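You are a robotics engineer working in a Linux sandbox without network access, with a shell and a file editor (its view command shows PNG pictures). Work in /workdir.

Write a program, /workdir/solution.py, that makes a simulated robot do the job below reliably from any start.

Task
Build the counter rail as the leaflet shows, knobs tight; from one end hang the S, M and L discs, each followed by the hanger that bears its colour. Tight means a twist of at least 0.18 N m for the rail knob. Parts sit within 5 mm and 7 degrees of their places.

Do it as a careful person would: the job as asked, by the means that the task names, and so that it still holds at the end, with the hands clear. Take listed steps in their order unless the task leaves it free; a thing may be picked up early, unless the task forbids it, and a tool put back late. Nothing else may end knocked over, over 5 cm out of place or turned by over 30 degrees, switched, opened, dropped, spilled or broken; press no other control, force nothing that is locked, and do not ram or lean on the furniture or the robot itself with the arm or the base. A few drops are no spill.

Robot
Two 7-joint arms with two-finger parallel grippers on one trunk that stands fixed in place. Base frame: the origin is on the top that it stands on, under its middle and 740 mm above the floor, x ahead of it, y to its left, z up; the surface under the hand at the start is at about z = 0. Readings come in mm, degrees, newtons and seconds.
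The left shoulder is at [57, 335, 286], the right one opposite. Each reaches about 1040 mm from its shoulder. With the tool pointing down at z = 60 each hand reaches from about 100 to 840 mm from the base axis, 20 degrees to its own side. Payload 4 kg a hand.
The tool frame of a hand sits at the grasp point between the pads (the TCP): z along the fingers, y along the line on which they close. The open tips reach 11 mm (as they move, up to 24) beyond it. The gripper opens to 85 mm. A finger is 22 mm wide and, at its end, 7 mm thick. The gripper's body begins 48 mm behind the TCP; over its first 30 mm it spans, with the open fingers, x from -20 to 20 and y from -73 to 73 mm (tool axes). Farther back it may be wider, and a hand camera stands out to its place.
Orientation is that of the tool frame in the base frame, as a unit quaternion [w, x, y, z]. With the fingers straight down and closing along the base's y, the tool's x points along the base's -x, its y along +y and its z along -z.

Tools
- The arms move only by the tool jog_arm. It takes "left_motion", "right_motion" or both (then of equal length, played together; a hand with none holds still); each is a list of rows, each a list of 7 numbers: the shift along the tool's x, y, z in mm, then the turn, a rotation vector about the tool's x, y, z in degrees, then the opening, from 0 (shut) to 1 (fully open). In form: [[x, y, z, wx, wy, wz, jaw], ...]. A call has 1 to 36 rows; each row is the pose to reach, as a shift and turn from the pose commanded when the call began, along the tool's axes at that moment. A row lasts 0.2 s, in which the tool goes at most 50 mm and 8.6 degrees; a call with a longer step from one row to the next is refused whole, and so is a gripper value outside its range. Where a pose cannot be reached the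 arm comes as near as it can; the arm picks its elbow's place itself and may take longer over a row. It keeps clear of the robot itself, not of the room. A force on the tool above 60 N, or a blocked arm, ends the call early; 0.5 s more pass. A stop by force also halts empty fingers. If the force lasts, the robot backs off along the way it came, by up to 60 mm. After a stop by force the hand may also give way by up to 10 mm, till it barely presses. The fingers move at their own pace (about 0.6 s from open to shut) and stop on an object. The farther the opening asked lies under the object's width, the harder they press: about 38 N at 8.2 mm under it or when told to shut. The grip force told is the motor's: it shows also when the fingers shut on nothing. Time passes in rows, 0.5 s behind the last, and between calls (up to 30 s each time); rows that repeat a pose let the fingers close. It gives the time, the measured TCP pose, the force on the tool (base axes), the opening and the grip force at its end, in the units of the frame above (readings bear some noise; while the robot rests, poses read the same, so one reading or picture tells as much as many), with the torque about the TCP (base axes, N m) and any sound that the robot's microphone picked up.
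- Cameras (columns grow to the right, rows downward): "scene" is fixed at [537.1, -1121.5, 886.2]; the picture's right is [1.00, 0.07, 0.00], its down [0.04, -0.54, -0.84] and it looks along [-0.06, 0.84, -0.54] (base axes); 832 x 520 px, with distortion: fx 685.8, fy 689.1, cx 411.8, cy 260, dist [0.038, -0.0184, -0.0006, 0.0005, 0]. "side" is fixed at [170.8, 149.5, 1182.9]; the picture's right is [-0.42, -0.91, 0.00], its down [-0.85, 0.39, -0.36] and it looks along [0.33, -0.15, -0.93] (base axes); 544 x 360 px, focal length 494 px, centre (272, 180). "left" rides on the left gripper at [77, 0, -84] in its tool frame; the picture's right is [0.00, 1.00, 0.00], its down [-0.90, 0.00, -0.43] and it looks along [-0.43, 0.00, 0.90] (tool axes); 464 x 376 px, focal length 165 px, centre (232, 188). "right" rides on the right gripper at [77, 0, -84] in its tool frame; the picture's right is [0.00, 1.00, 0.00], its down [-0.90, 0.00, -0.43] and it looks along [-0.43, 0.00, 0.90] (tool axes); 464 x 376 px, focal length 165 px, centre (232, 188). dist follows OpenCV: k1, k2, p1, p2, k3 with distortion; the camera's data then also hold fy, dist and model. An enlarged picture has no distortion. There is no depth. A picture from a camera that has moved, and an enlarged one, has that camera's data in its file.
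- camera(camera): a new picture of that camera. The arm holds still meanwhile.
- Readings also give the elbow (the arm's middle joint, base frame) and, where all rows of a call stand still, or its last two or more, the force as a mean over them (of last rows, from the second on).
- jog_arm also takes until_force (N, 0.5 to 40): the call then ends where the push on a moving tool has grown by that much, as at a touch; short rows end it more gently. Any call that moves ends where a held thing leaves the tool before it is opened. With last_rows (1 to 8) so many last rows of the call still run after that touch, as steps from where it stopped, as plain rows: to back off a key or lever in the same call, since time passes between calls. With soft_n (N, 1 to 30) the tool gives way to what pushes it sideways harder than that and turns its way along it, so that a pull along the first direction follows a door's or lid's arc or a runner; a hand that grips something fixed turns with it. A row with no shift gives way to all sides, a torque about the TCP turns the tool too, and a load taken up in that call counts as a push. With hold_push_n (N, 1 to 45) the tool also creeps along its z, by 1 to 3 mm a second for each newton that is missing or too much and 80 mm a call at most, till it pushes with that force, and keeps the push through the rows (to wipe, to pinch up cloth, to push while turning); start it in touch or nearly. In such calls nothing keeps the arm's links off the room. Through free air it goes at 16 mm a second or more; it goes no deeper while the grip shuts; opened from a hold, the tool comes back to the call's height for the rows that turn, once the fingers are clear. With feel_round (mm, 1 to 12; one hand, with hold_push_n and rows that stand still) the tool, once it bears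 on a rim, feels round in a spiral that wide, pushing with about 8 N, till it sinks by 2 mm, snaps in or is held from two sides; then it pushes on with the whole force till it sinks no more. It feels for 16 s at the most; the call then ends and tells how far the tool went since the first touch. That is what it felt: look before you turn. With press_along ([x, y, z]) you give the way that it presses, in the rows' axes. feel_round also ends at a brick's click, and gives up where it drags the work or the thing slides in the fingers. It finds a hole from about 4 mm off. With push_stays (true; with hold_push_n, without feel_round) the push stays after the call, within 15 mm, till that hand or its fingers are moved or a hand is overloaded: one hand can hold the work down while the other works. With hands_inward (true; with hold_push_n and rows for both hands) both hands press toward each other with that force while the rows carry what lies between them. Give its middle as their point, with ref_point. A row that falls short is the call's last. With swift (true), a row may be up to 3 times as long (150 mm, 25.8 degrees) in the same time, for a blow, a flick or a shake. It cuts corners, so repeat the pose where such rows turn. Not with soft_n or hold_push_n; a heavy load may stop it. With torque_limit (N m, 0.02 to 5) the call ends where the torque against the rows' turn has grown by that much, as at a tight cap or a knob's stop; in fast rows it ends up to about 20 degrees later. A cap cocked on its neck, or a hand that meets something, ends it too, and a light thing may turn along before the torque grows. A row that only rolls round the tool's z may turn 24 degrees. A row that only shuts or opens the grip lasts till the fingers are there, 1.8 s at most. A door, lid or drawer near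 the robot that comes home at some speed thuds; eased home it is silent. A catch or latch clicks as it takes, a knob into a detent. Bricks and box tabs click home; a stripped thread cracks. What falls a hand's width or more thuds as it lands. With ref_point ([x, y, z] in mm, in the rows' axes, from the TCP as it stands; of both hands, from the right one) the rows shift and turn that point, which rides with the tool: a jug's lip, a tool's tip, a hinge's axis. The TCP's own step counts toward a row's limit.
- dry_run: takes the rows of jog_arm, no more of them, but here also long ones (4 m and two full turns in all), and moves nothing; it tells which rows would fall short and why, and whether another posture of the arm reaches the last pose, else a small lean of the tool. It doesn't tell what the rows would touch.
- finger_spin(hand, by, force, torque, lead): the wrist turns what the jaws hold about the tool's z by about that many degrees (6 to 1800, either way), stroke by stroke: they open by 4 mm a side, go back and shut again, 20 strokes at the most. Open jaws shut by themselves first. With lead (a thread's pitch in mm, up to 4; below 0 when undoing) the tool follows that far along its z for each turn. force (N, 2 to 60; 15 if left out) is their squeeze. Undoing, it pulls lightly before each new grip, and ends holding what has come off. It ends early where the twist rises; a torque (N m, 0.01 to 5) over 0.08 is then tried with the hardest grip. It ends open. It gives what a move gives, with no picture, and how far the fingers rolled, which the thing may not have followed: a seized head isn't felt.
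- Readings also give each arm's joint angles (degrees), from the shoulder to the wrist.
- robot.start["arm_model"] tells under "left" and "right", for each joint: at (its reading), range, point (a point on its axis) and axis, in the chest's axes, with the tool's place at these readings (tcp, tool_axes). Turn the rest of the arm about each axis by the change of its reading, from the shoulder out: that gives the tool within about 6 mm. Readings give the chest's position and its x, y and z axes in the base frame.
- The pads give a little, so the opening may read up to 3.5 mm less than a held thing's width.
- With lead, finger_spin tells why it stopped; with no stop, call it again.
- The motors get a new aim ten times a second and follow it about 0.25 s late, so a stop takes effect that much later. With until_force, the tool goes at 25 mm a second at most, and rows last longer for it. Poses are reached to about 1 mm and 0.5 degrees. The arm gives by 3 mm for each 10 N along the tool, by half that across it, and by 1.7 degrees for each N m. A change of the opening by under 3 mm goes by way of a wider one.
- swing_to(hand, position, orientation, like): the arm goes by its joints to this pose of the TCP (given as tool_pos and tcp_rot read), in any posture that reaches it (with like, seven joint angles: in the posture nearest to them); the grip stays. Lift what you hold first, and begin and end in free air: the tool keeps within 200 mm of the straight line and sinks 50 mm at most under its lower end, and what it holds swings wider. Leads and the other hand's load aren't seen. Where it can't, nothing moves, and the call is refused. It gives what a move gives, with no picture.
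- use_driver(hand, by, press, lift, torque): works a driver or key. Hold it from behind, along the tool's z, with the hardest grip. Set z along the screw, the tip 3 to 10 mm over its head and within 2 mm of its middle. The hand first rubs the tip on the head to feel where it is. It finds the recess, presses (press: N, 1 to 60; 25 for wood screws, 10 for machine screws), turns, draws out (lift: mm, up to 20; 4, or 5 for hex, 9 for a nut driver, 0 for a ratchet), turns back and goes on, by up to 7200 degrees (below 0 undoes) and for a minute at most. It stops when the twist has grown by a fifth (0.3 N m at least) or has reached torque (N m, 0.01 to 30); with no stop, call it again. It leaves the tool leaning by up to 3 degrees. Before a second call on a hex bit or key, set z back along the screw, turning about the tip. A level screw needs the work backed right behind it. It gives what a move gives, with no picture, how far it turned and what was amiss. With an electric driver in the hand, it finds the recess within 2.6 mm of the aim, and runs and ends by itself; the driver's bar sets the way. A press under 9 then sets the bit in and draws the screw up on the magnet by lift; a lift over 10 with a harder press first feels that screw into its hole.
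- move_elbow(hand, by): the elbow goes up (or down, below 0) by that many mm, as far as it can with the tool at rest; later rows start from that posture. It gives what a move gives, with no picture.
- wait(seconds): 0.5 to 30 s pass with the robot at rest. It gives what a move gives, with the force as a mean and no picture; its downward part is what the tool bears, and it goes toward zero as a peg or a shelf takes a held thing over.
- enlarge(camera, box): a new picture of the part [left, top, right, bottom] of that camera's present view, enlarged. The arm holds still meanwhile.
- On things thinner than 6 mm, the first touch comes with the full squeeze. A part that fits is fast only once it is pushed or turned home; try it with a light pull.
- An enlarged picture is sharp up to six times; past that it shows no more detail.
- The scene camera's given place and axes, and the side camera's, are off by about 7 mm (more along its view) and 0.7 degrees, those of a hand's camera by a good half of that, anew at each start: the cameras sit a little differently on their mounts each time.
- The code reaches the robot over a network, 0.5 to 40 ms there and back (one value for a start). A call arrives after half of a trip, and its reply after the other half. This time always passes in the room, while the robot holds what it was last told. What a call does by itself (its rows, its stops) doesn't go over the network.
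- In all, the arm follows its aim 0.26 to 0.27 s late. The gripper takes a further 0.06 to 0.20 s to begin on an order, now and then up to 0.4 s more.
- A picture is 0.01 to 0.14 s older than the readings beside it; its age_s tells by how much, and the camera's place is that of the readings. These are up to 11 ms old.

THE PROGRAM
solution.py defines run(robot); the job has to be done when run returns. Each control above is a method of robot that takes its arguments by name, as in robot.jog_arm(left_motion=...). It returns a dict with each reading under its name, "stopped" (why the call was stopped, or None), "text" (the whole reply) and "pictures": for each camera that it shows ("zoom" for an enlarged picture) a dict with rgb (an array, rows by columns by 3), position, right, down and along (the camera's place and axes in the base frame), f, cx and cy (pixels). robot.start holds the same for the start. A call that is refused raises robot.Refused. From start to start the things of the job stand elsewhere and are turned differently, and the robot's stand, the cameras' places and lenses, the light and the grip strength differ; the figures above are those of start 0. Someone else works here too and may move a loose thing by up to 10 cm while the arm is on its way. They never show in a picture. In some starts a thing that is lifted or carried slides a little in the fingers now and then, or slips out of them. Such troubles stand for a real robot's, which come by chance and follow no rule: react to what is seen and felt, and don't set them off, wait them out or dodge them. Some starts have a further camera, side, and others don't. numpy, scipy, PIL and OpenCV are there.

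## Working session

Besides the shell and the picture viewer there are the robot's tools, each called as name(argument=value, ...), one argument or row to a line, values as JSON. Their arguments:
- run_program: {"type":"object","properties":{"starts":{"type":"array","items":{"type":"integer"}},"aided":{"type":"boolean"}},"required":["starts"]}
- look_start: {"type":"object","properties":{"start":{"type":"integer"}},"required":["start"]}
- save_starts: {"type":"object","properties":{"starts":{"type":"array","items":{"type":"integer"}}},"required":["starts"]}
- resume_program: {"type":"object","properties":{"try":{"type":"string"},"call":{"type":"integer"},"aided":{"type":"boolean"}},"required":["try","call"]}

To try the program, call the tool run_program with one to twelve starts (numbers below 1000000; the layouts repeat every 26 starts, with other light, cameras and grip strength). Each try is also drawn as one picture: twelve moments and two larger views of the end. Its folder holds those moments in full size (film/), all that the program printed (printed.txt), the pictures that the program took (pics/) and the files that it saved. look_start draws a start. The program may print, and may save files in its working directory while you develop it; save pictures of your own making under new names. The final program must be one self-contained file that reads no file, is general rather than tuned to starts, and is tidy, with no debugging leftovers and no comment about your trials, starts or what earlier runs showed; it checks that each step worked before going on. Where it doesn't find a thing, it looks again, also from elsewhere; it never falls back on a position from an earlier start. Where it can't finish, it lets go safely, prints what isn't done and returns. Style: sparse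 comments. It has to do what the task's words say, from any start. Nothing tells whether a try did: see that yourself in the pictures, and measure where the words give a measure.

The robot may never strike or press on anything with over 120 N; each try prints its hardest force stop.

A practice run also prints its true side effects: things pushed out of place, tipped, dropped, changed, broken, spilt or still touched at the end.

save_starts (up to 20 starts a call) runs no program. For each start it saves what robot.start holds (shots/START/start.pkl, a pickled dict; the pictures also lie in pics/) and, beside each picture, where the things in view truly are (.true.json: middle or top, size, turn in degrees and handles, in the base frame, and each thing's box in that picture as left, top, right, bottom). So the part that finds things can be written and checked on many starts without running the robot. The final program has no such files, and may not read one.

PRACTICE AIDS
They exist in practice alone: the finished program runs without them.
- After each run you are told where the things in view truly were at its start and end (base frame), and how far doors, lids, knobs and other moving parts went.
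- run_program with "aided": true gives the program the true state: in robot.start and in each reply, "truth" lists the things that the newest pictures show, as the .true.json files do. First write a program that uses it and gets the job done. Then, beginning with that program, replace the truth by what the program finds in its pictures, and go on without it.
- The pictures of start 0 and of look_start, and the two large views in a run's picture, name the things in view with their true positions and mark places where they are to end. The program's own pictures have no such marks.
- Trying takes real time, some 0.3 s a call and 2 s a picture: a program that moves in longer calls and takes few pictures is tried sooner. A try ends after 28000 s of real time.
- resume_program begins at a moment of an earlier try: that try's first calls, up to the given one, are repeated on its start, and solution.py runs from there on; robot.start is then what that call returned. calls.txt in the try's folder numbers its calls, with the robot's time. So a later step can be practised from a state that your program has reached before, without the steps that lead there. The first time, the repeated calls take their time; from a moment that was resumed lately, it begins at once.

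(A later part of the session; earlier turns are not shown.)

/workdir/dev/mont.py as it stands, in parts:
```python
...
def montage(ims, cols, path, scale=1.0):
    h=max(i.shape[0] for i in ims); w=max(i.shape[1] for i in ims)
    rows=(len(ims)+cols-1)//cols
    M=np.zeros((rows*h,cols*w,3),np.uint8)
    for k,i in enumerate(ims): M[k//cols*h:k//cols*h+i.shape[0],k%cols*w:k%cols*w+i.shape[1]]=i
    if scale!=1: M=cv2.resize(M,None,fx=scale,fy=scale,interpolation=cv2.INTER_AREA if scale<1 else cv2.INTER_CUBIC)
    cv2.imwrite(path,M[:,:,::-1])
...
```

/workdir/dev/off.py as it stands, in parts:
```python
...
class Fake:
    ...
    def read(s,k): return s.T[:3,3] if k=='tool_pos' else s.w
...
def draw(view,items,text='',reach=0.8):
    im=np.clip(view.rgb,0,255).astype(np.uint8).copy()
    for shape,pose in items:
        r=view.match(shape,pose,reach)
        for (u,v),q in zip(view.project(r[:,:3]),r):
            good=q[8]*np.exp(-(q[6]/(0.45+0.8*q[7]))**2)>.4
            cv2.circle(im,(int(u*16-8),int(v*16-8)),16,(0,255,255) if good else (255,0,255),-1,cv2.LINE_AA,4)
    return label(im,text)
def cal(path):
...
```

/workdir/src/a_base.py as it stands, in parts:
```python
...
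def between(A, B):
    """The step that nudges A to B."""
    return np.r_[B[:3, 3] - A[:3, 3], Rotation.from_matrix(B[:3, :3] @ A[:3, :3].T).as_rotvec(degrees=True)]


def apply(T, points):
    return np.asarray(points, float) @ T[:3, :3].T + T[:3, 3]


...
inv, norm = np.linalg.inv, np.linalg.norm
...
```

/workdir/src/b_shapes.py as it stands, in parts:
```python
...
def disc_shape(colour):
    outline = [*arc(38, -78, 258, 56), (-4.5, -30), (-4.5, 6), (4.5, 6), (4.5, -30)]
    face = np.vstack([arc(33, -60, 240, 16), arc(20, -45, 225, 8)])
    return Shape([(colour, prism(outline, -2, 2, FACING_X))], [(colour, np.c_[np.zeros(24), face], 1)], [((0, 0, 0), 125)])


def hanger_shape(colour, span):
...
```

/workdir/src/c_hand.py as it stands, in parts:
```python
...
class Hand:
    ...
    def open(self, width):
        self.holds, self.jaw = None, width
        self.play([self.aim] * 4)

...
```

View /workdir/start0/pics/000_scene.png

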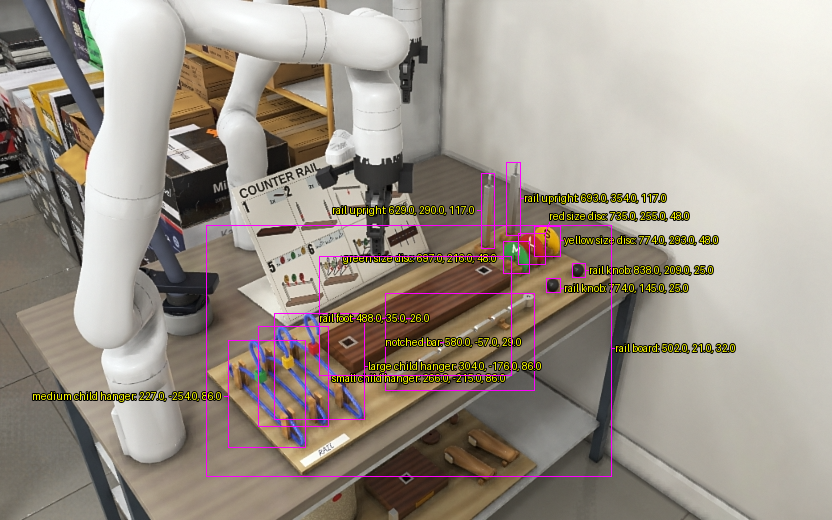

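```bash
cd /workdir && ls pics | head -80; ls runs; ls runs/020_start2 runs/020_start2/film; cat dev/mont.py; cat dev/vis0.py; ls shots/0 shots/0/pics
```

```text
m.png
m0.png
m1.png
002_start0
004_start25
005_start0
006_start0
007_start0
008_start0
009_start0
010_start0
011_start0
012_start0
013_start0
014_start0
015_start0
016_start1
017_start0
018_start1
018_start2
018_start3
018_start4
018_start5
018_start6
019_start0
020_start10
020_start11
020_start2
020_start7
020_start8
020_start9
runs/020_start2:
cal.pkl
calls.txt
film
film.png
log.pkl
pics
printed.txt
solution.py

runs/020_start2/film:
00_0s.png
01_31s.png
02_56s.png
03_89s.png
04_114s.png
05_144s.png
06_179s.png
07_224s.png
08_278s.png
09_364s.png
10_450s.png
11_541s.png
import sys, pickle, numpy as np, cv2
def montage(ims, cols, path, scale=1.0):
    h=max(i.shape[0] for i in ims); w=max(i.shape[1] for i in ims)
    rows=(len(ims)+cols-1)//cols
    M=np.zeros((rows*h,cols*w,3),np.uint8)
    for k,i in enumerate(ims): M[k//cols*h:k//cols*h+i.shape[0],k%cols*w:k%cols*w+i.shape[1]]=i
    if scale!=1: M=cv2.resize(M,None,fx=scale,fy=scale,interpolation=cv2.INTER_AREA if scale<1 else cv2.INTER_CUBIC)
    cv2.imwrite(path,M[:,:,::-1])
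def label(im,t):
    im=np.ascontiguousarray(im).copy(); cv2.putText(im,t,(3,14),0,0.5,(0,0,0),3); cv2.putText(im,t,(3,14),0,0.5,(255,255,0),1); return im
if __name__=='__main__':
    L=pickle.load(open(sys.argv[1],'rb'))
    idx=eval(sys.argv[2]) if len(sys.argv)>2 else range(len(L))
    cols=int(sys.argv[3]) if len(sys.argv)>3 else 4
    sc=float(sys.argv[4]) if len(sys.argv)>4 else 1
    montage([label(L[i]['pic']['rgb'],f"{i} {L[i]['tag']}") for i in idx],cols,'pics/m.png',sc)
import pickle, numpy as np, cv2, sys
from scipy.spatial.transform import Rotation as Rot
from scipy.optimize import least_squares
from scipy.ndimage import map_coordinates, gaussian_filter
np.set_printoptions(suppress=True, linewidth=200, precision=3)
def rz(d): return Rot.from_euler('z', d, degrees=True).as_matrix()
def rv(w): return Rot.from_rotvec(w, degrees=True).as_matrix()
CAM_P = np.array([77.0, 0, -84.0])
_a = np.radians(25.5)
CAM_R = np.array([[0, 1, 0], [-np.cos(_a), 0, -np.sin(_a)], [-np.sin(_a), 0, np.cos(_a)]]).T
def ortho(M):
    u,_,v=np.linalg.svd(M); return u@v
class V:
    def __init__(s,e):
        z=e['pic']; s.e=e; s.rgb=z['rgb']; s.C0=np.array(z['position'],float); s.R0=ortho(np.array([z['right'],z['down'],z['along']]).T)
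        s.f,s.cx,s.cy=z['f'],z['cx'],z['cy']; s.set(np.zeros(6))
    def set(s,m): s.C=s.C0+s.R0@m[:3]; s.R=s.R0@rv(m[3:])
    def proj(s,X):
        c=(X-s.C)@s.R; return np.stack([s.cx+s.f*c[...,0]/c[...,2], s.cy+s.f*c[...,1]/c[...,2]],-1)
    def ray(s,uv):
        uv=np.asarray(uv,float); return np.stack([(uv[...,0]-s.cx)/s.f,(uv[...,1]-s.cy)/s.f,np.ones(uv.shape[:-1])],-1)@s.R.T
    def plane(s,uv,p,n):
        d=s.ray(uv); t=((p-s.C)@n)/(d@n); return s.C+d*t[...,None]
def square(h,n=8):
    t=(np.arange(n)+.5)/n*1.6-.8; P=[];T=[]
    for k in range(4):
        R=rz(90*k); P.append(np.stack([np.full(n,h),t*h,0*t],1)@R.T); T.append(np.tile(R[:,1],(n,1)))
    return np.vstack(P),np.vstack(T)
def samp(im,uv): return map_coordinates(im,[uv[...,1]-.5,uv[...,0]-.5],order=1,mode='nearest')
def socket(v,c,F,ho=14.2,hi=9.2):
    g=gaussian_filter(v.rgb.min(2).astype(float),1.0)
    Po,To=square(ho); Pi,Ti=square(hi)
    P=np.vstack([Po,Pi])@F.T+c; N=np.cross(np.vstack([To,-Ti]),[0,0,1.])@F.T; T=np.vstack([To,Ti])@F.T
    uv=v.proj(P); t=v.proj(P+T)-uv; n=np.stack([t[:,1],-t[:,0]],1); n/=np.linalg.norm(n,axis=1)[:,None]
    n*=np.sign(((v.proj(P+N)-uv)*n).sum(1))[:,None]
    if (uv<0).any() or (uv>[464,376]).any(): return None
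    d=np.mgrid[-60:61:2,-60:61:2].reshape(2,-1).T
    q=uv[None]+d[:,None]; sc=np.clip(samp(g,q-2*n)-samp(g,q+2*n),-40,40).mean(1)
    uv=uv+d[sc.argmax()]
    if sc.max()<30: return None
    o=np.arange(-5,5.01,.25); pr=samp(g,uv[:,None]+o[None,:,None]*n[:,None]); gr=-np.gradient(pr,axis=1)
    w=np.clip(gr-.5*gr.max(1,keepdims=True),0,None); off=(w*o).sum(1)/w.sum(1)
    return uv+off[:,None]*n,n,sc.max()
def calib(L,c0,yaw,mode='cam',verbose=True):
    F=rz(yaw); obs=[]
    for e in L:
        if not e['tag'].startswith('sock'): continue
        v=V(e); sg=1 if e['tag']=='sockP' else -1
        if mode=='tool': v.C0=e['p']+v.R0@CAM_R.T@CAM_P; v.set(np.zeros(6))
        o=socket(v,c0+F@[190*sg,0,0],F)
        if o is not None and v.f>900: obs.append((v,sg,o))
    def res(x,split=False):
        out=[]; F=rz(x[15])
        for v,sg,(uv,n,_) in obs:
            v.set(x[:6] if v.e['hand']=='left' else x[6:12])
            P=np.vstack([square(x[16])[0],square(x[17])[0]])@F.T+x[12:15]+F@[x[18]*sg,0,0]
            out.append(((v.proj(P)-uv)*n).sum(1))
        return out if split else np.concatenate(out+[x[:12]*0.01])
    x0=np.r_[np.zeros(12),c0,yaw,14.2,9.2,190]
    r=least_squares(res,x0,loss='soft_l1')
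    x=r.x
    if verbose:
        print(mode,'L',x[:6],'R',x[6:12],'foot',x[12:])
        print(' '.join(f"{v.e['hand'][0]}{sg}:{np.sqrt((q**2).mean()):.2f}" for (v,sg,o),q in zip(obs,res(x,True))))
    return x
if __name__=='__main__':
    L=pickle.load(open('runs/007_start0/log.pkl','rb'))
    for m in ['cam','tool']: calib(L,np.array([488,35,41.]),45,m)
shots/0:
pics
start.pkl

shots/0/pics:
000_left.json
000_left.png
000_left.true.json
000_right.json
000_right.png
000_right.true.json
000_scene.json
000_scene.png
000_scene.true.json
000_side.json
000_side.png
000_side.true.json
```

```bash
cd /workdir && cat > dev/t1.py <<'EOF'
exec(open('/workdir/dev/off.py').read())
SH={'upright':UPRIGHT,'notched':BAR,'knob':KNOB,'yellow':disc_shape('yellow'),'green':disc_shape('green'),'red':disc_shape('red'),
    'small':hanger_shape('yellow',107),'medium':hanger_shape('green',122),'large':hanger_shape('red',137)}
OFF={'upright':(0,0,-74.5),'small':(-0.5,0,-52.5),'medium':(-0.5,0,-52.5),'large':(-0.5,0,-52.5)}
def groups(L):
    G=[]
    for i,e in enumerate(L[1:],1):
        if ':' not in e['tag']: continue
        if G and G[-1][0]==e['tag'] and (G[-1][1][-1]['guess'] is e['guess'] or np.allclose(G[-1][1][-1]['guess'],e['guess'])): G[-1][1].append(e)
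        else: G.append((e['tag'],[e]))
    return G
def true_of(name,es,pose):
    c=apply(pose,OFF.get(name,(0,0,0)))
    ts=[t for e in es for t in e['truth'] or [] if name in t['name']]
    if not ts: return c,None
    return c,min(ts,key=lambda t:norm(t['centre']-c))
if __name__=='__main__':
    path=sys.argv[1]; which=sys.argv[2].split(',')
    L,H,F=cal(path); ims=[]
    for tag,es in groups(L):
        name,what=tag.split(':')
        if name not in which: continue
        V=[e['view'] for e in es]; g=es[0]['guess']; t=time.time()
        P,s=fit(SH[name],[g],V,(5,5,5,3,3,3))
        c,tr=true_of(name,es,P)
        print(f"{tag:16s} n={len(V)} sup {s:.2f} d={between(inv(F)@g,inv(F)@P)} err={(F[:3,:3].T@(c-tr['centre'])) if tr else None} {tr and (tr['yaw'],tr['tilt'])} t={time.time()-t:.2f}")
        if len(sys.argv)>3 and what in sys.argv[3].split(','): ims+=[draw(v,[(SH[name],P)],tag) for v in V]
    if ims: montage(ims[:16],4,'pics/m.png')
EOF
python dev/t1.py runs/020_start2 upright far,above
```

```text
upright:far      n=4 sup 0.70 d=[ 0.53  0.7  -1.57  0.27 -0.01  0.66] err=[ 0.46  0.6  -2.07] (45.0, 0) t=0.18
upright:near     n=4 sup 0.82 d=[ 0.87  0.48 -1.48  0.09  0.07  0.36] err=[ 0.69  0.16 -1.98] (45.0, 0) t=0.17
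upright:lifted   n=4 sup 0.73 d=[ 0.31  1.1  -1.72  0.04  0.1   1.69] err=[ 0.26  0.72 -1.12] (45.0, 0) t=0.16
upright:above    n=4 sup 0.69 d=[ 0.44  1.77 -1.58 -0.25 -0.1  -1.76] err=[ 0.79  1.17 -1.38] (45.0, 0) t=0.15
upright:touch    n=4 sup 0.64 d=[ 0.39  1.86 -2.09 -0.   -0.2  -0.71] err=[ 0.48  1.11 -2.69] (45.0, 0) t=0.15
upright:placed   n=4 sup 0.68 d=[ 0.66  0.98 -1.26  0.02  0.03 -0.65] err=[ 0.45  0.26 -1.86] (45.0, 0) t=0.15
upright:far      n=4 sup 0.68 d=[ 0.71  0.66 -1.42  0.53 -0.42  1.15] err=[ 0.65  0.91 -1.91] (45.0, 0) t=0.16
upright:near     n=4 sup 0.81 d=[ 0.57  0.53 -1.44  0.08  0.06  0.23] err=[-0.09  0.19 -1.94] (45.0, 0) t=0.15
upright:lifted   n=4 sup 0.74 d=[ 0.16  0.97 -1.23  0.01 -0.1   1.3 ] err=[ 0.6   0.84 -1.13] (45.0, 0) t=0.15
upright:above    n=4 sup 0.70 d=[ 0.18  0.87 -1.07 -0.1   0.04  1.29] err=[ 0.23  0.62 -0.76] (45.0, 0) t=0.16
upright:touch    n=4 sup 0.68 d=[ 0.34  0.86 -1.22  0.57  0.3   0.9 ] err=[ 0.13  0.46 -1.51] (45.0, 0) t=0.16
upright:placed   n=4 sup 0.72 d=[ 0.05  1.31 -1.38  0.38  0.21  0.39] err=[-0.03  0.66 -1.68] (45.0, 0) t=0.15
```

View /workdir/pics/m.png

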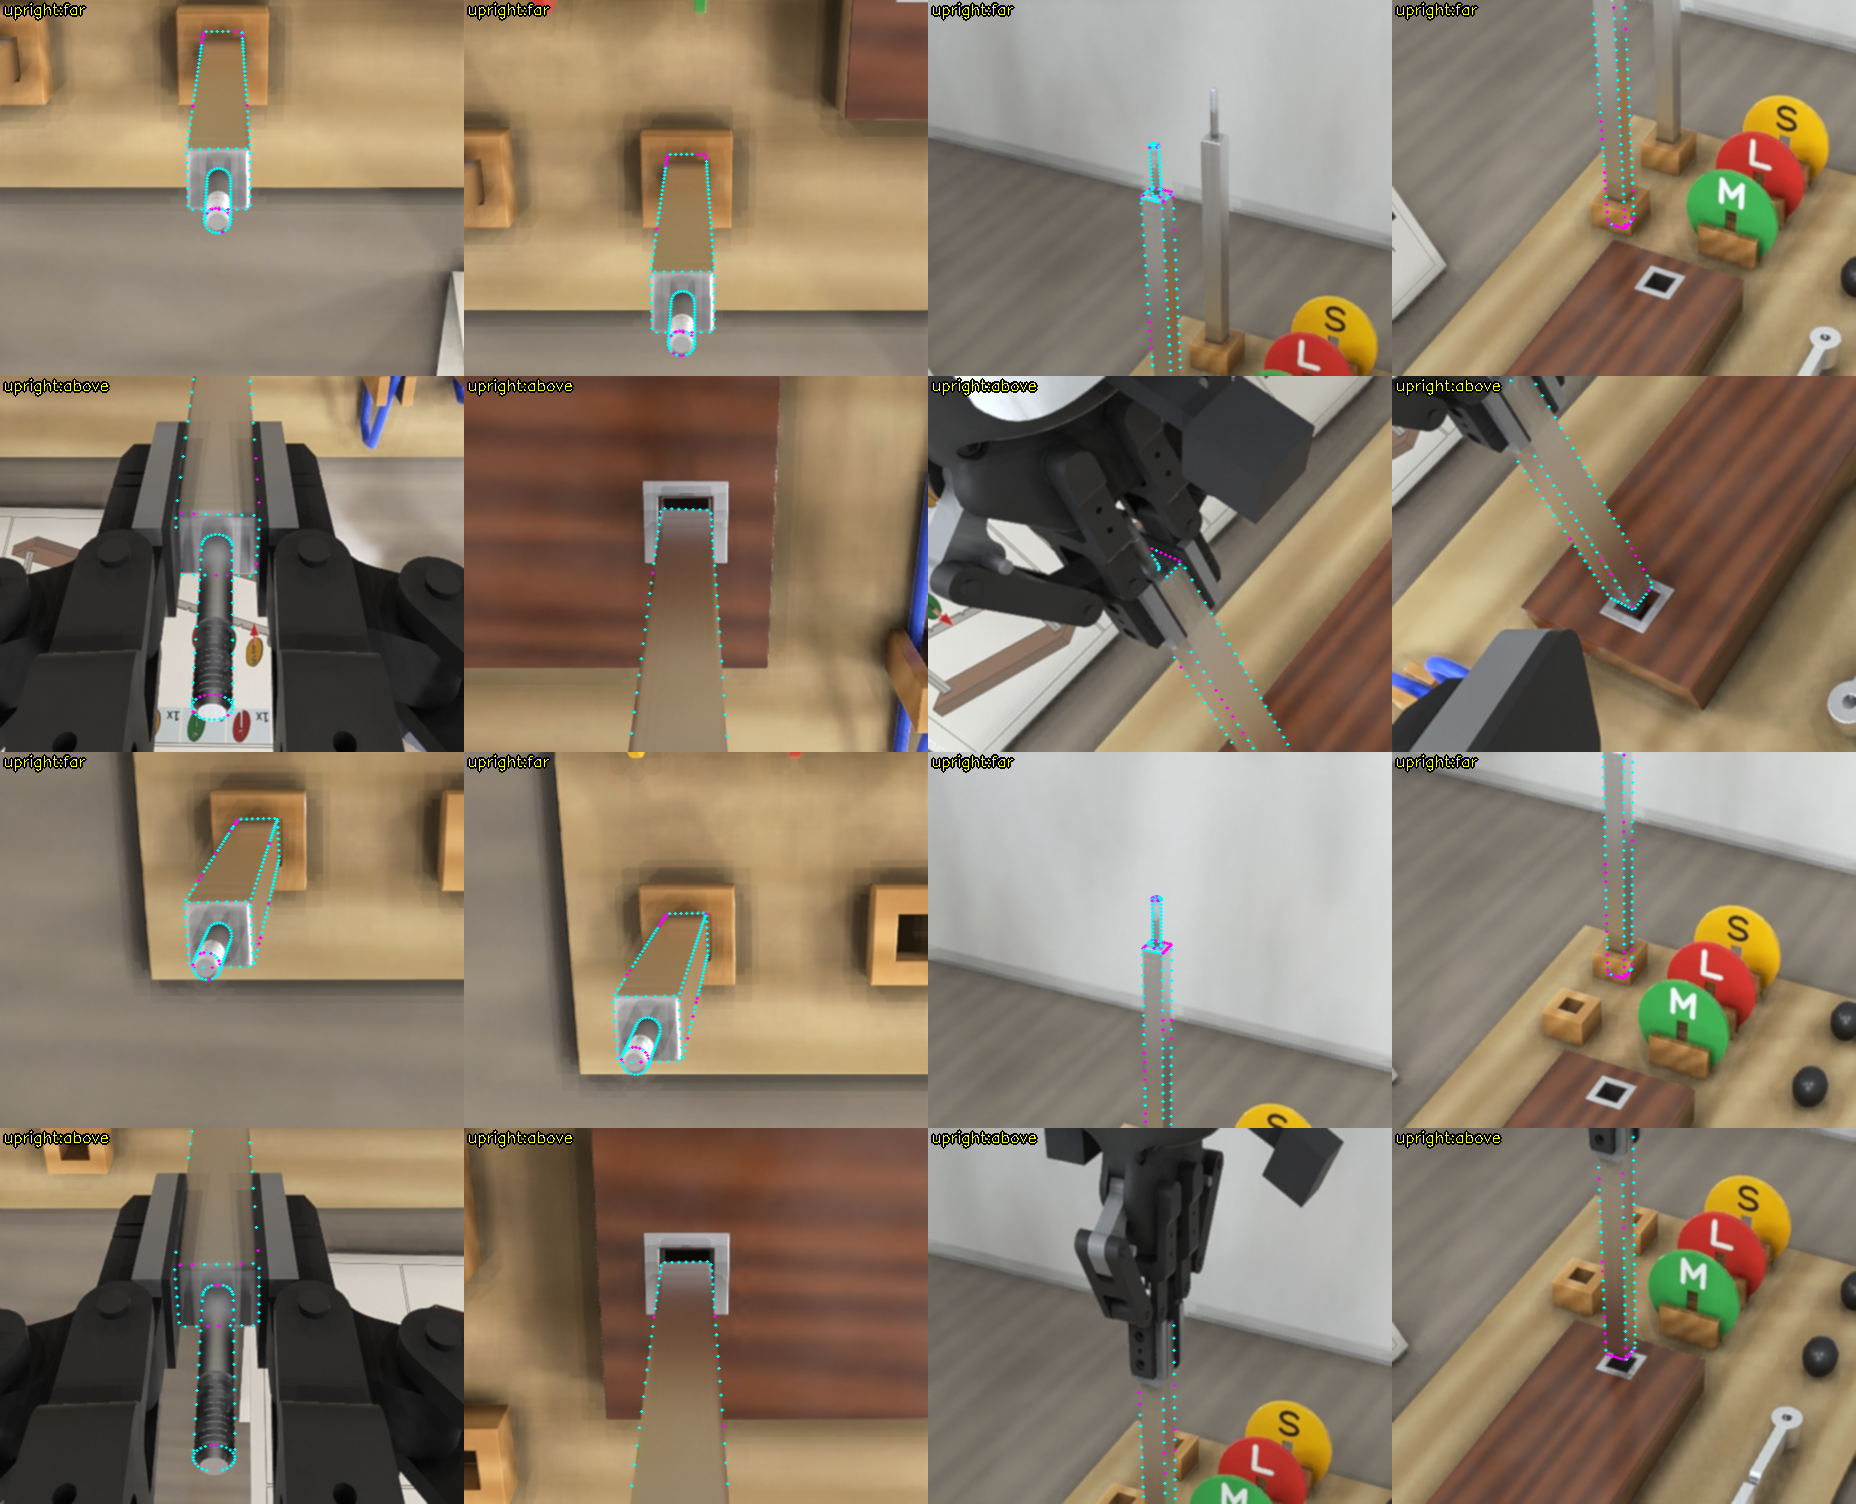

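```bash
cd /workdir && cat > dev/t2.py <<'EOF'
exec(open('/workdir/dev/t1.py').read().split("if __name__")[0])
import collections
S=collections.defaultdict(list)
for path in RUNS:
    L,H,F=cal(path); F0=L[0]['F']; row={}
    for tag,es in groups(L):
        name,what=tag.split(':')
        V=[e['view'] for e in es]; g=es[0]['guess']
        P,s=fit(SH[name],[g],V,(5,5,5,3,3,3))
        c,tr=true_of(name,es,P)
        if tr:
            e=F[:3,:3].T@(c-tr['centre'])
            if norm(e)<8: S[tag].append(np.r_[e,s,between(inv(F0)@g,inv(F0)@P)[3:]]); row.setdefault(name,[]).append(e)
            else: print('  big',path,tag,e,round(s,2))
    print(path,between(F0,F)[[0,1,2,5]],{k:np.median(v,0).round(1).tolist() for k,v in row.items() if k in('upright','notched','knob','red','small')})
for k,v in S.items():
    v=np.array(v); print(f'{k:16s} n={len(v):2d} mean',v.mean(0),'sd',v.std(0),'minsup %.2f'%v[:,3].min())
EOF
python dev/t2.py
```

```text
runs/019_start0 [-0.09 -0.07 -0.09 -0.01] {'upright': [-0.3, 0.1, -1.8], 'notched': [-0.4, -0.1, 0.0], 'knob': [-0.4, 0.0, -1.1], 'red': [-0.8, 0.9, -1.4], 'small': [-0.5, 0.3, -0.2]}
runs/020_start2 [0.03 0.66 0.73 0.07] {'upright': [0.5, 0.6, -1.8], 'notched': [0.2, 0.5, 0.6], 'knob': [-0.3, 0.6, -0.3], 'red': [1.3, 1.1, -1.1], 'small': [-0.2, 0.5, 0.0]}
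runs/020_start7 [ 0.09  0.19  0.32 -0.01] {'upright': [0.1, -0.3, -0.6], 'notched': [-0.0, 0.4, 0.4]}
runs/020_start8 [ 0.16  0.34 -0.02 -0.02] {'upright': [0.2, -0.5, -1.1], 'notched': [0.5, 0.2, -0.1], 'knob': [-0.3, 0.2, -0.6], 'red': [0.2, -0.2, -0.5], 'small': [-0.7, -0.2, 0.5]}
runs/020_start9 [0.3  0.5  0.36 0.02] {'upright': [0.4, 0.1, -1.0], 'notched': [-0.2, 0.1, 0.6], 'knob': [-0.2, 0.5, -0.3], 'red': [0.3, 0.5, -0.7], 'small': [-0.3, -0.0, 0.5]}
  big runs/020_start10 knob:near [-50.28 -40.7   -0.  ] 0.0
runs/020_start10 [-0.03  0.44 -0.28 -0.02] {'upright': [0.2, 0.7, -2.3], 'notched': [0.1, 0.5, -0.1], 'knob': [-0.5, 0.6, -0.7], 'red': [0.6, 0.9, -1.4], 'small': [-0.3, 0.4, -0.3]}
runs/020_start11 [-0.93  0.32  0.38  0.01] {'upright': [-0.4, 0.7, -1.1], 'notched': [-0.5, -0.0, 0.5], 'knob': [-0.5, 0.7, -0.4], 'red': [-0.4, 0.9, -0.4], 'small': [-0.9, 0.4, 0.3]}
upright:far      n=14 mean [ 0.15  0.24 -1.62  0.71  0.22 -0.13  0.74] sd [0.54 0.55 0.55 0.02 0.16 0.17 0.17] minsup 0.68
upright:near     n=14 mean [-0.02  0.39 -2.71  0.81  0.02 -0.01  0.19] sd [0.49 0.39 0.52 0.02 0.13 0.06 0.13] minsup 0.77
upright:lifted   n=14 mean [ 0.06  0.15 -0.86  0.72  0.1  -0.08  1.1 ] sd [0.36 0.48 0.56 0.02 0.08 0.17 0.39] minsup 0.68
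upright:above    n=14 mean [ 0.19  0.47 -0.7   0.68 -0.05 -0.13 -0.36] sd [0.35 0.67 0.61 0.02 0.18 0.18 1.28] minsup 0.64
upright:touch    n=14 mean [-0.05  0.49 -1.52  0.66  0.17 -0.07 -0.28] sd [0.33 0.78 0.68 0.03 0.26 0.16 1.16] minsup 0.62
upright:placed   n=14 mean [-0.03 -0.01 -1.16  0.71  0.03  0.04  0.06] sd [0.35 0.62 0.65 0.02 0.2  0.13 0.48] minsup 0.67
notched:far      n= 7 mean [ 0.09  0.44  0.31  0.73  0.87 -0.06 -0.  ] sd [0.3  0.26 0.32 0.03 0.26 0.04 0.03] minsup 0.70
notched:near     n= 7 mean [ 0.18  0.29  0.15  0.76  0.02 -0.06 -0.  ] sd [0.19 0.32 0.34 0.04 0.39 0.08 0.04] minsup 0.70
notched:lifted   n= 7 mean [-0.21  0.22  0.1   0.71  0.42  0.12 -0.05] sd [0.31 0.33 0.64 0.02 0.34 0.25 0.1 ] minsup 0.68
notched:above    n= 6 mean [-0.05  0.16  0.14  0.69  1.    0.04  0.  ] sd [0.61 0.32 0.21 0.02 0.14 0.07 0.09] minsup 0.65
notched:touch    n= 6 mean [-0.09 -0.05  0.46  0.7   0.96  0.03 -0.02] sd [0.45 0.32 0.37 0.02 0.31 0.05 0.07] minsup 0.66
notched:placed   n= 6 mean [-0.06  0.19  0.21  0.72  0.87  0.   -0.01] sd [0.41 0.19 0.32 0.03 0.17 0.05 0.07] minsup 0.69
knob:far         n=12 mean [-0.07  0.05 -0.91  0.62  0.09 -0.01 -0.01] sd [0.49 0.44 0.48 0.04 0.11 0.07 0.01] minsup 0.54
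knob:near        n=24 mean [-0.79  1.34 -3.63  0.69  0.51  0.17 -0.  ] sd [0.39 0.81 0.61 0.02 0.2  0.12 0.02] minsup 0.65
knob:lifted      n=12 mean [-0.48  1.08 -1.08  0.43  0.19  0.02 -0.  ] sd [0.49 0.36 0.61 0.02 0.04 0.04 0.01] minsup 0.39
knob:above       n=12 mean [-0.12  0.2   0.03  0.42 -0.29  0.08  0.02] sd [0.33 0.29 0.35 0.03 0.09 0.14 0.01] minsup 0.38
knob:touch       n=12 mean [-0.06  0.02 -0.1   0.33 -0.32  0.06  0.01] sd [0.39 0.44 0.35 0.02 0.07 0.08 0.01] minsup 0.31
knob:turned      n=12 mean [-1.5   1.27  1.45  0.3   0.04 -0.04  0.  ] sd [1.67 0.96 1.73 0.03 0.12 0.18 0.01] minsup 0.24
knob:placed      n=12 mean [ 0.16 -0.09 -0.37  0.56 -0.39 -0.44 -0.02] sd [0.36 0.45 0.38 0.02 0.31 0.21 0.04] minsup 0.53
yellow:far       n= 6 mean [ 0.58  0.83 -2.04  0.46  0.09  0.25  0.09] sd [0.53 0.37 0.5  0.03 0.07 0.29 0.14] minsup 0.40
yellow:near      n= 6 mean [ 0.14  0.63 -1.82  0.64 -0.03  0.74  0.51] sd [0.7  0.28 0.37 0.04 0.02 0.98 0.2 ] minsup 0.59
yellow:lifted    n= 6 mean [ 0.64  0.51  0.29  0.47  0.07 -0.33 -0.51] sd [1.05 0.97 1.22 0.04 0.1  0.84 0.71] minsup 0.39
yellow:above     n= 6 mean [ 0.69  1.34 -0.52  0.51  0.94 -0.07 -0.86] sd [0.73 0.69 0.9  0.07 0.44 0.48 0.46] minsup 0.40
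yellow:touch     n= 6 mean [ 0.73  1.26 -0.85  0.49  0.24 -0.32 -0.98] sd [0.56 0.86 0.59 0.06 0.16 0.33 0.26] minsup 0.40
yellow:placed    n= 6 mean [ 0.45  0.75 -1.28  0.48 -0.11 -0.47 -0.54] sd [0.56 0.95 0.5  0.06 0.66 0.62 0.4 ] minsup 0.40
green:far        n= 6 mean [-0.51  0.54 -0.69  0.62  0.06 -0.   -0.05] sd [0.41 0.42 0.52 0.01 0.04 0.35 0.1 ] minsup 0.60
green:near       n= 6 mean [-0.61  0.68 -0.85  0.71 -0.06  0.18  0.09] sd [0.3  0.3  0.36 0.01 0.05 0.19 0.13] minsup 0.69
green:lifted     n= 6 mean [-0.01  0.46 -0.08  0.61  0.16 -0.11 -0.04] sd [0.43 0.64 0.44 0.02 0.14 0.29 0.11] minsup 0.59
green:above      n= 6 mean [-0.07  0.35 -0.27  0.66  0.43  0.02 -0.33] sd [0.48 0.49 0.48 0.02 0.11 0.23 0.16] minsup 0.64
green:touch      n= 6 mean [ 0.07  0.33 -0.1   0.56 -0.03 -0.08 -0.41] sd [0.45 0.55 0.78 0.02 0.1  0.23 0.29] minsup 0.53
green:placed     n= 6 mean [ 0.01  0.27  0.1   0.63  0.06 -0.18 -0.26] sd [0.51 0.35 0.37 0.03 0.08 0.47 0.22] minsup 0.57
red:far          n= 6 mean [ 0.88  0.17 -1.44  0.54  0.06 -1.26 -0.34] sd [0.87 0.59 0.48 0.02 0.06 0.85 0.26] minsup 0.50
red:near         n= 6 mean [-0.05  1.   -2.57  0.68 -0.1   0.18  0.11] sd [0.65 0.47 0.37 0.02 0.08 0.61 0.31] minsup 0.65
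red:lifted       n= 6 mean [ 0.05  0.17  0.44  0.51  0.16  0.11 -0.25] sd [0.81 0.91 1.13 0.04 0.1  0.58 0.66] minsup 0.46
red:above        n= 6 mean [ 0.47  0.92 -0.2   0.52  0.62  0.12 -1.17] sd [0.52 0.52 0.72 0.06 0.22 0.5  0.25] minsup 0.43
red:touch        n= 6 mean [ 0.28  1.11 -0.86  0.48 -0.39 -0.05 -0.66] sd [0.88 0.45 0.35 0.04 0.35 0.57 0.59] minsup 0.42
red:placed       n= 6 mean [ 0.12  0.51 -0.82  0.53 -0.63 -0.26 -0.31] sd [0.53 0.53 0.35 0.04 0.46 0.68 0.4 ] minsup 0.48
small:far        n= 6 mean [-0.34  0.44  1.11  0.48  0.01  0.96 -0.04] sd [0.52 0.28 1.06 0.05 0.35 0.05 0.06] minsup 0.41
small:near       n= 6 mean [-0.4  -0.02  0.23  0.48 -0.37  1.11 -0.02] sd [0.34 0.33 3.28 0.05 0.5  0.18 0.07] minsup 0.38
small:lifted     n= 6 mean [-0.5   0.54  0.38  0.44  0.1   0.35 -0.05] sd [0.34 0.75 0.46 0.02 0.69 0.16 0.1 ] minsup 0.42
small:above      n= 5 mean [-0.47  0.42  0.11  0.46 -0.85  0.19 -0.01] sd [0.16 0.48 0.38 0.01 1.7  0.06 0.23] minsup 0.45
small:touch      n= 5 mean [-0.74  0.33  0.35  0.46 -0.79  0.18 -0.04] sd [0.19 0.72 0.43 0.01 1.72 0.14 0.23] minsup 0.44
small:placed     n= 5 mean [-0.57  0.13  0.09  0.51 -0.57  0.07 -0.  ] sd [0.25 0.64 0.5  0.01 1.71 0.13 0.12] minsup 0.49
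medium:far       n= 5 mean [-0.26  0.37  0.03  0.54  0.03  0.86  0.01] sd [0.4  0.26 1.15 0.06 0.13 0.08 0.05] minsup 0.44
medium:near      n= 4 mean [-0.19  0.16  1.53  0.49 -0.59  0.92 -0.02] sd [0.24 0.31 1.7  0.04 0.2  0.2  0.05] minsup 0.43
medium:lifted    n= 4 mean [-0.23  0.13 -0.3   0.45 -0.01  0.36 -0.22] sd [0.18 0.36 0.12 0.01 0.08 0.11 0.18] minsup 0.44
medium:above     n= 4 mean [-0.27  0.29  0.3   0.48 -0.12  0.33  0.02] sd [0.26 0.81 0.36 0.01 0.09 0.03 0.12] minsup 0.46
medium:touch     n= 4 mean [-0.63  0.29  0.08  0.44 -0.04  0.26 -0.17] sd [0.15 0.6  0.6  0.01 0.18 0.2  0.17] minsup 0.42
medium:placed    n= 4 mean [-0.18  0.69 -0.03  0.49 -0.5   0.11 -0.1 ] sd [0.22 0.77 0.71 0.02 0.46 0.19 0.09] minsup 0.46
large:far        n= 4 mean [-0.36  0.42 -1.37  0.47  0.07  0.85 -0.03] sd [0.17 0.43 1.35 0.04 0.29 0.03 0.04] minsup 0.41
large:near       n= 4 mean [-0.43  0.21  1.77  0.49 -0.63  0.86 -0.04] sd [0.19 0.13 3.26 0.05 0.58 0.19 0.02] minsup 0.43
large:lifted     n= 4 mean [-0.65  0.46  0.93  0.42 -0.31  0.23 -0.1 ] sd [0.2  1.48 2.27 0.01 0.33 0.07 0.07] minsup 0.40
large:above      n= 3 mean [-0.54  0.5  -0.15  0.47 -0.16  0.18 -0.02] sd [0.21 0.66 0.47 0.02 0.05 0.07 0.06] minsup 0.45
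large:touch      n= 3 mean [-0.23  0.35 -0.1   0.44 -0.    0.19 -0.04] sd [0.26 0.48 0.52 0.01 0.12 0.06 0.11] minsup 0.43
large:placed     n= 3 mean [-0.16  0.31 -0.24  0.46 -0.23  0.07  0.06] sd [0.21 0.49 0.63 0.01 0.33 0.16 0.1 ] minsup 0.46
```

```bash
cd /workdir && python dev/t1.py runs/020_start8 knob,yellow near,above,placed | head -30
```

```text
knob:far         n=2 sup 0.63 d=[ 0.47 -0.14 -0.38  0.01 -0.07 -0.02] err=[ 0.39 -0.52 -0.38] (45.0, 0) t=0.10
knob:near        n=2 sup 0.70 d=[-0.41  1.01 -3.95  0.65  0.45  0.02] err=[-0.5   0.63 -3.95] (45.0, 0) t=0.10
knob:near        n=1 sup 0.70 d=[-0.71  0.99 -3.39  0.51  0.16  0.  ] err=[-0.53  1.42 -3.39] (45.0, 0) t=0.05
knob:lifted      n=2 sup 0.44 d=[-0.66  0.43 -1.17  0.15  0.06 -0.01] err=[-0.41  1.21 -1.77] (45.0, 0) t=0.05
knob:above       n=2 sup 0.42 d=[ 0.74  0.07 -0.07 -0.4   0.3   0.02] err=[-0.3   0.21 -0.47] (167.0, 0) t=0.10
knob:touch       n=2 sup 0.31 d=[ 0.83  0.15 -0.16 -0.42  0.16 -0.  ] err=[ 0.05  0.14 -0.46] (167.0, 0) t=0.10
knob:turned      n=2 sup 0.31 d=[-0.12  0.9  -0.13 -0.09  0.1  -0.  ] err=[-0.25  0.37 -0.33] (-133.0, 0) t=0.10
knob:placed      n=2 sup 0.55 d=[ 0.72  0.02 -0.16 -0.54 -0.34 -0.06] err=[-0.12  0.21 -0.36] (-133.0, 0) t=0.10
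knob:far         n=2 sup 0.62 d=[ 0.46 -0.18 -0.76  0.01  0.07  0.01] err=[-0.14 -0.56 -0.76] (45.0, 0) t=0.09
knob:near        n=2 sup 0.65 d=[-0.14  0.13 -2.88  0.04  0.04  0.01] err=[-0.74 -0.25 -2.88] (45.0, 0) t=0.09
knob:near        n=1 sup 0.70 d=[-0.31  1.62 -3.22  0.54  0.18 -0.01] err=[-0.84  1.35 -3.22] (45.0, 0) t=0.05
knob:lifted      n=2 sup 0.43 d=[-1.11  0.72 -1.28  0.2   0.06 -0.01] err=[-0.3   0.93 -1.58] (45.0, 1) t=0.05
knob:above       n=2 sup 0.49 d=[ 0.82 -0.11 -0.41 -0.31 -0.11  0.01] err=[-0.17 -0.01 -0.31] (-154.0, 1) t=0.09
knob:touch       n=2 sup 0.39 d=[ 0.76  0.   -0.51 -0.33 -0.07  0.01] err=[-0.17 -0.29 -0.41] (-153.0, 0) t=0.09
knob:turned      n=2 sup 0.28 d=[-2.9   2.04  2.33  0.13  0.14  0.  ] err=[-3.23  1.54  2.73] (-93.0, 0) t=0.10
knob:placed      n=2 sup 0.59 d=[ 0.69 -0.01 -1.08 -0.13 -0.64  0.08] err=[ 0.35 -0.51 -0.68] (-93.0, 0) t=0.10
yellow:far       n=2 sup 0.47 d=[ 0.24  0.19 -1.65  0.19  0.64  0.26] err=[ 0.5   0.16 -1.65] (45.0, 0) t=0.07
yellow:near      n=2 sup 0.59 d=[-0.48  0.33 -1.49 -0.01  1.79  0.66] err=[-0.22  0.3  -1.49] (45.0, 0) t=0.07
yellow:lifted    n=2 sup 0.46 d=[ 0.98  0.14  0.35 -0.08 -0.68 -1.15] err=[ 1.54 -0.03  0.15] (45.0, 0) t=0.07
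yellow:above     n=2 sup 0.49 d=[ 0.71  0.7   0.37  1.31 -0.13 -1.3 ] err=[0.97 0.35 0.47] (45.0, 0) t=0.07
yellow:touch     n=2 sup 0.47 d=[ 0.57  0.03  0.87  0.16  0.04 -1.18] err=[ 0.33 -0.53  0.06] (45.0, 0) t=0.07
yellow:placed    n=2 sup 0.43 d=[-1.58 -0.59 -6.22 -0.48  0.61  0.13] err=[-0.41 -1.15 -1.02] (45.0, 0) t=0.07
```

View /workdir/pics/m.png

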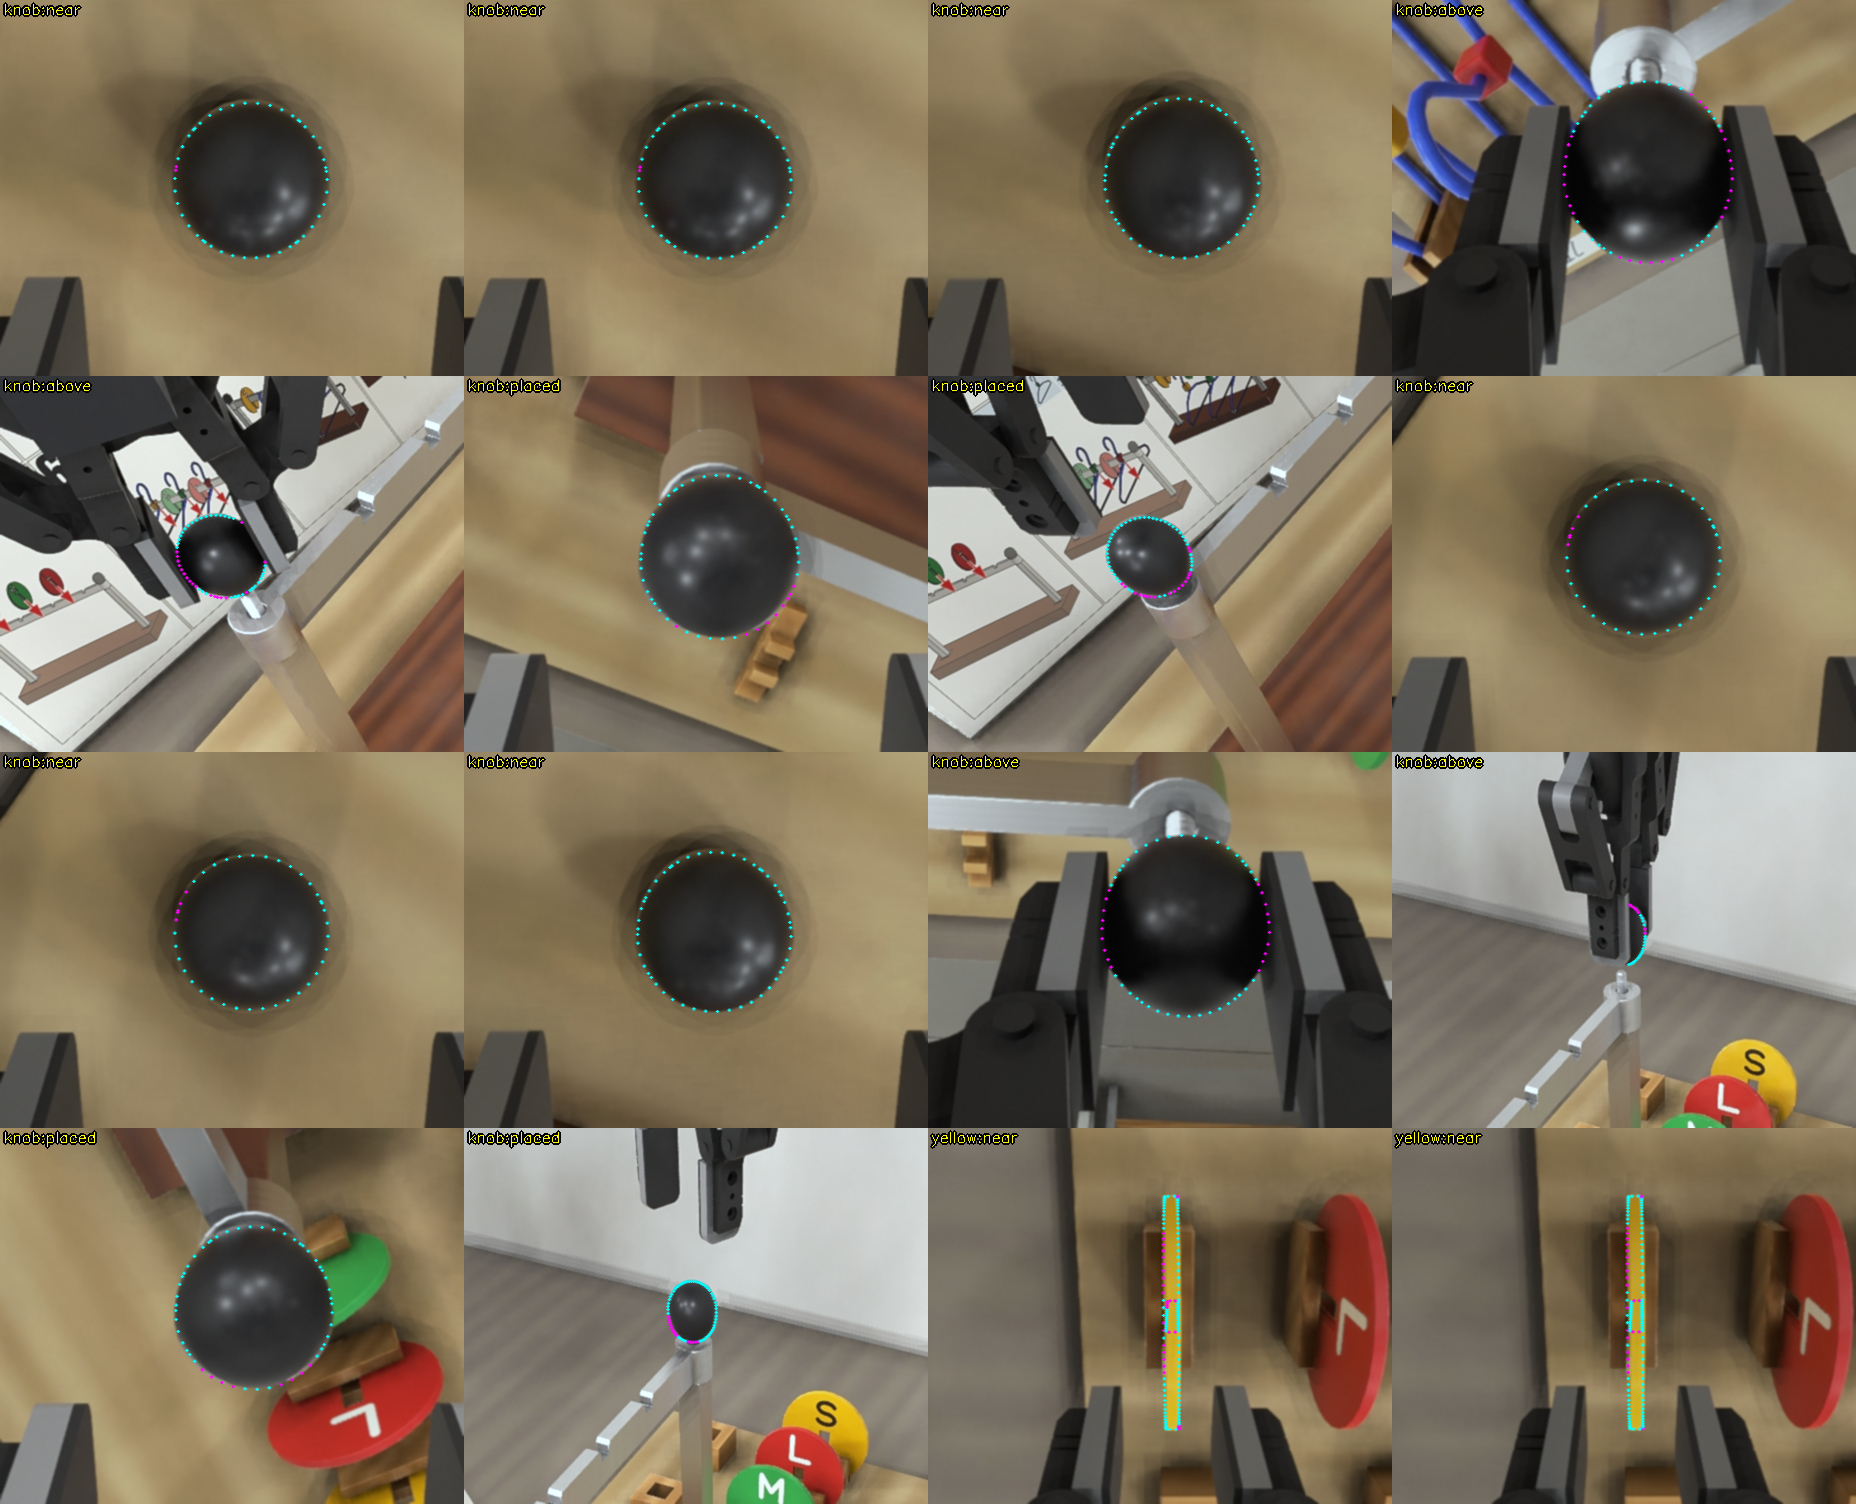

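```bash
cd /workdir && cat > dev/t3.py <<'EOF'
exec(open('/workdir/dev/t1.py').read().split("if __name__")[0])
L,H,F=cal('runs/020_start8'); ims=[]
for tag,es in groups(L):
    if tag in('small:above','large:placed','large:far','red:above','yellow:placed'):
        name=tag.split(':')[0]; V=[e['view'] for e in es]
        P,s=fit(SH[name],[es[0]['guess']],V,(5,5,5,3,3,3))
        ims+=[draw(v,[(SH[name],P)],tag) for v in (V if tag in('small:above','large:placed') else V[-2:] if tag=='large:far' else V[-1:])]
montage(ims,4,'pics/m.png')
EOF
python dev/t3.py
```

```text
(no output)
```

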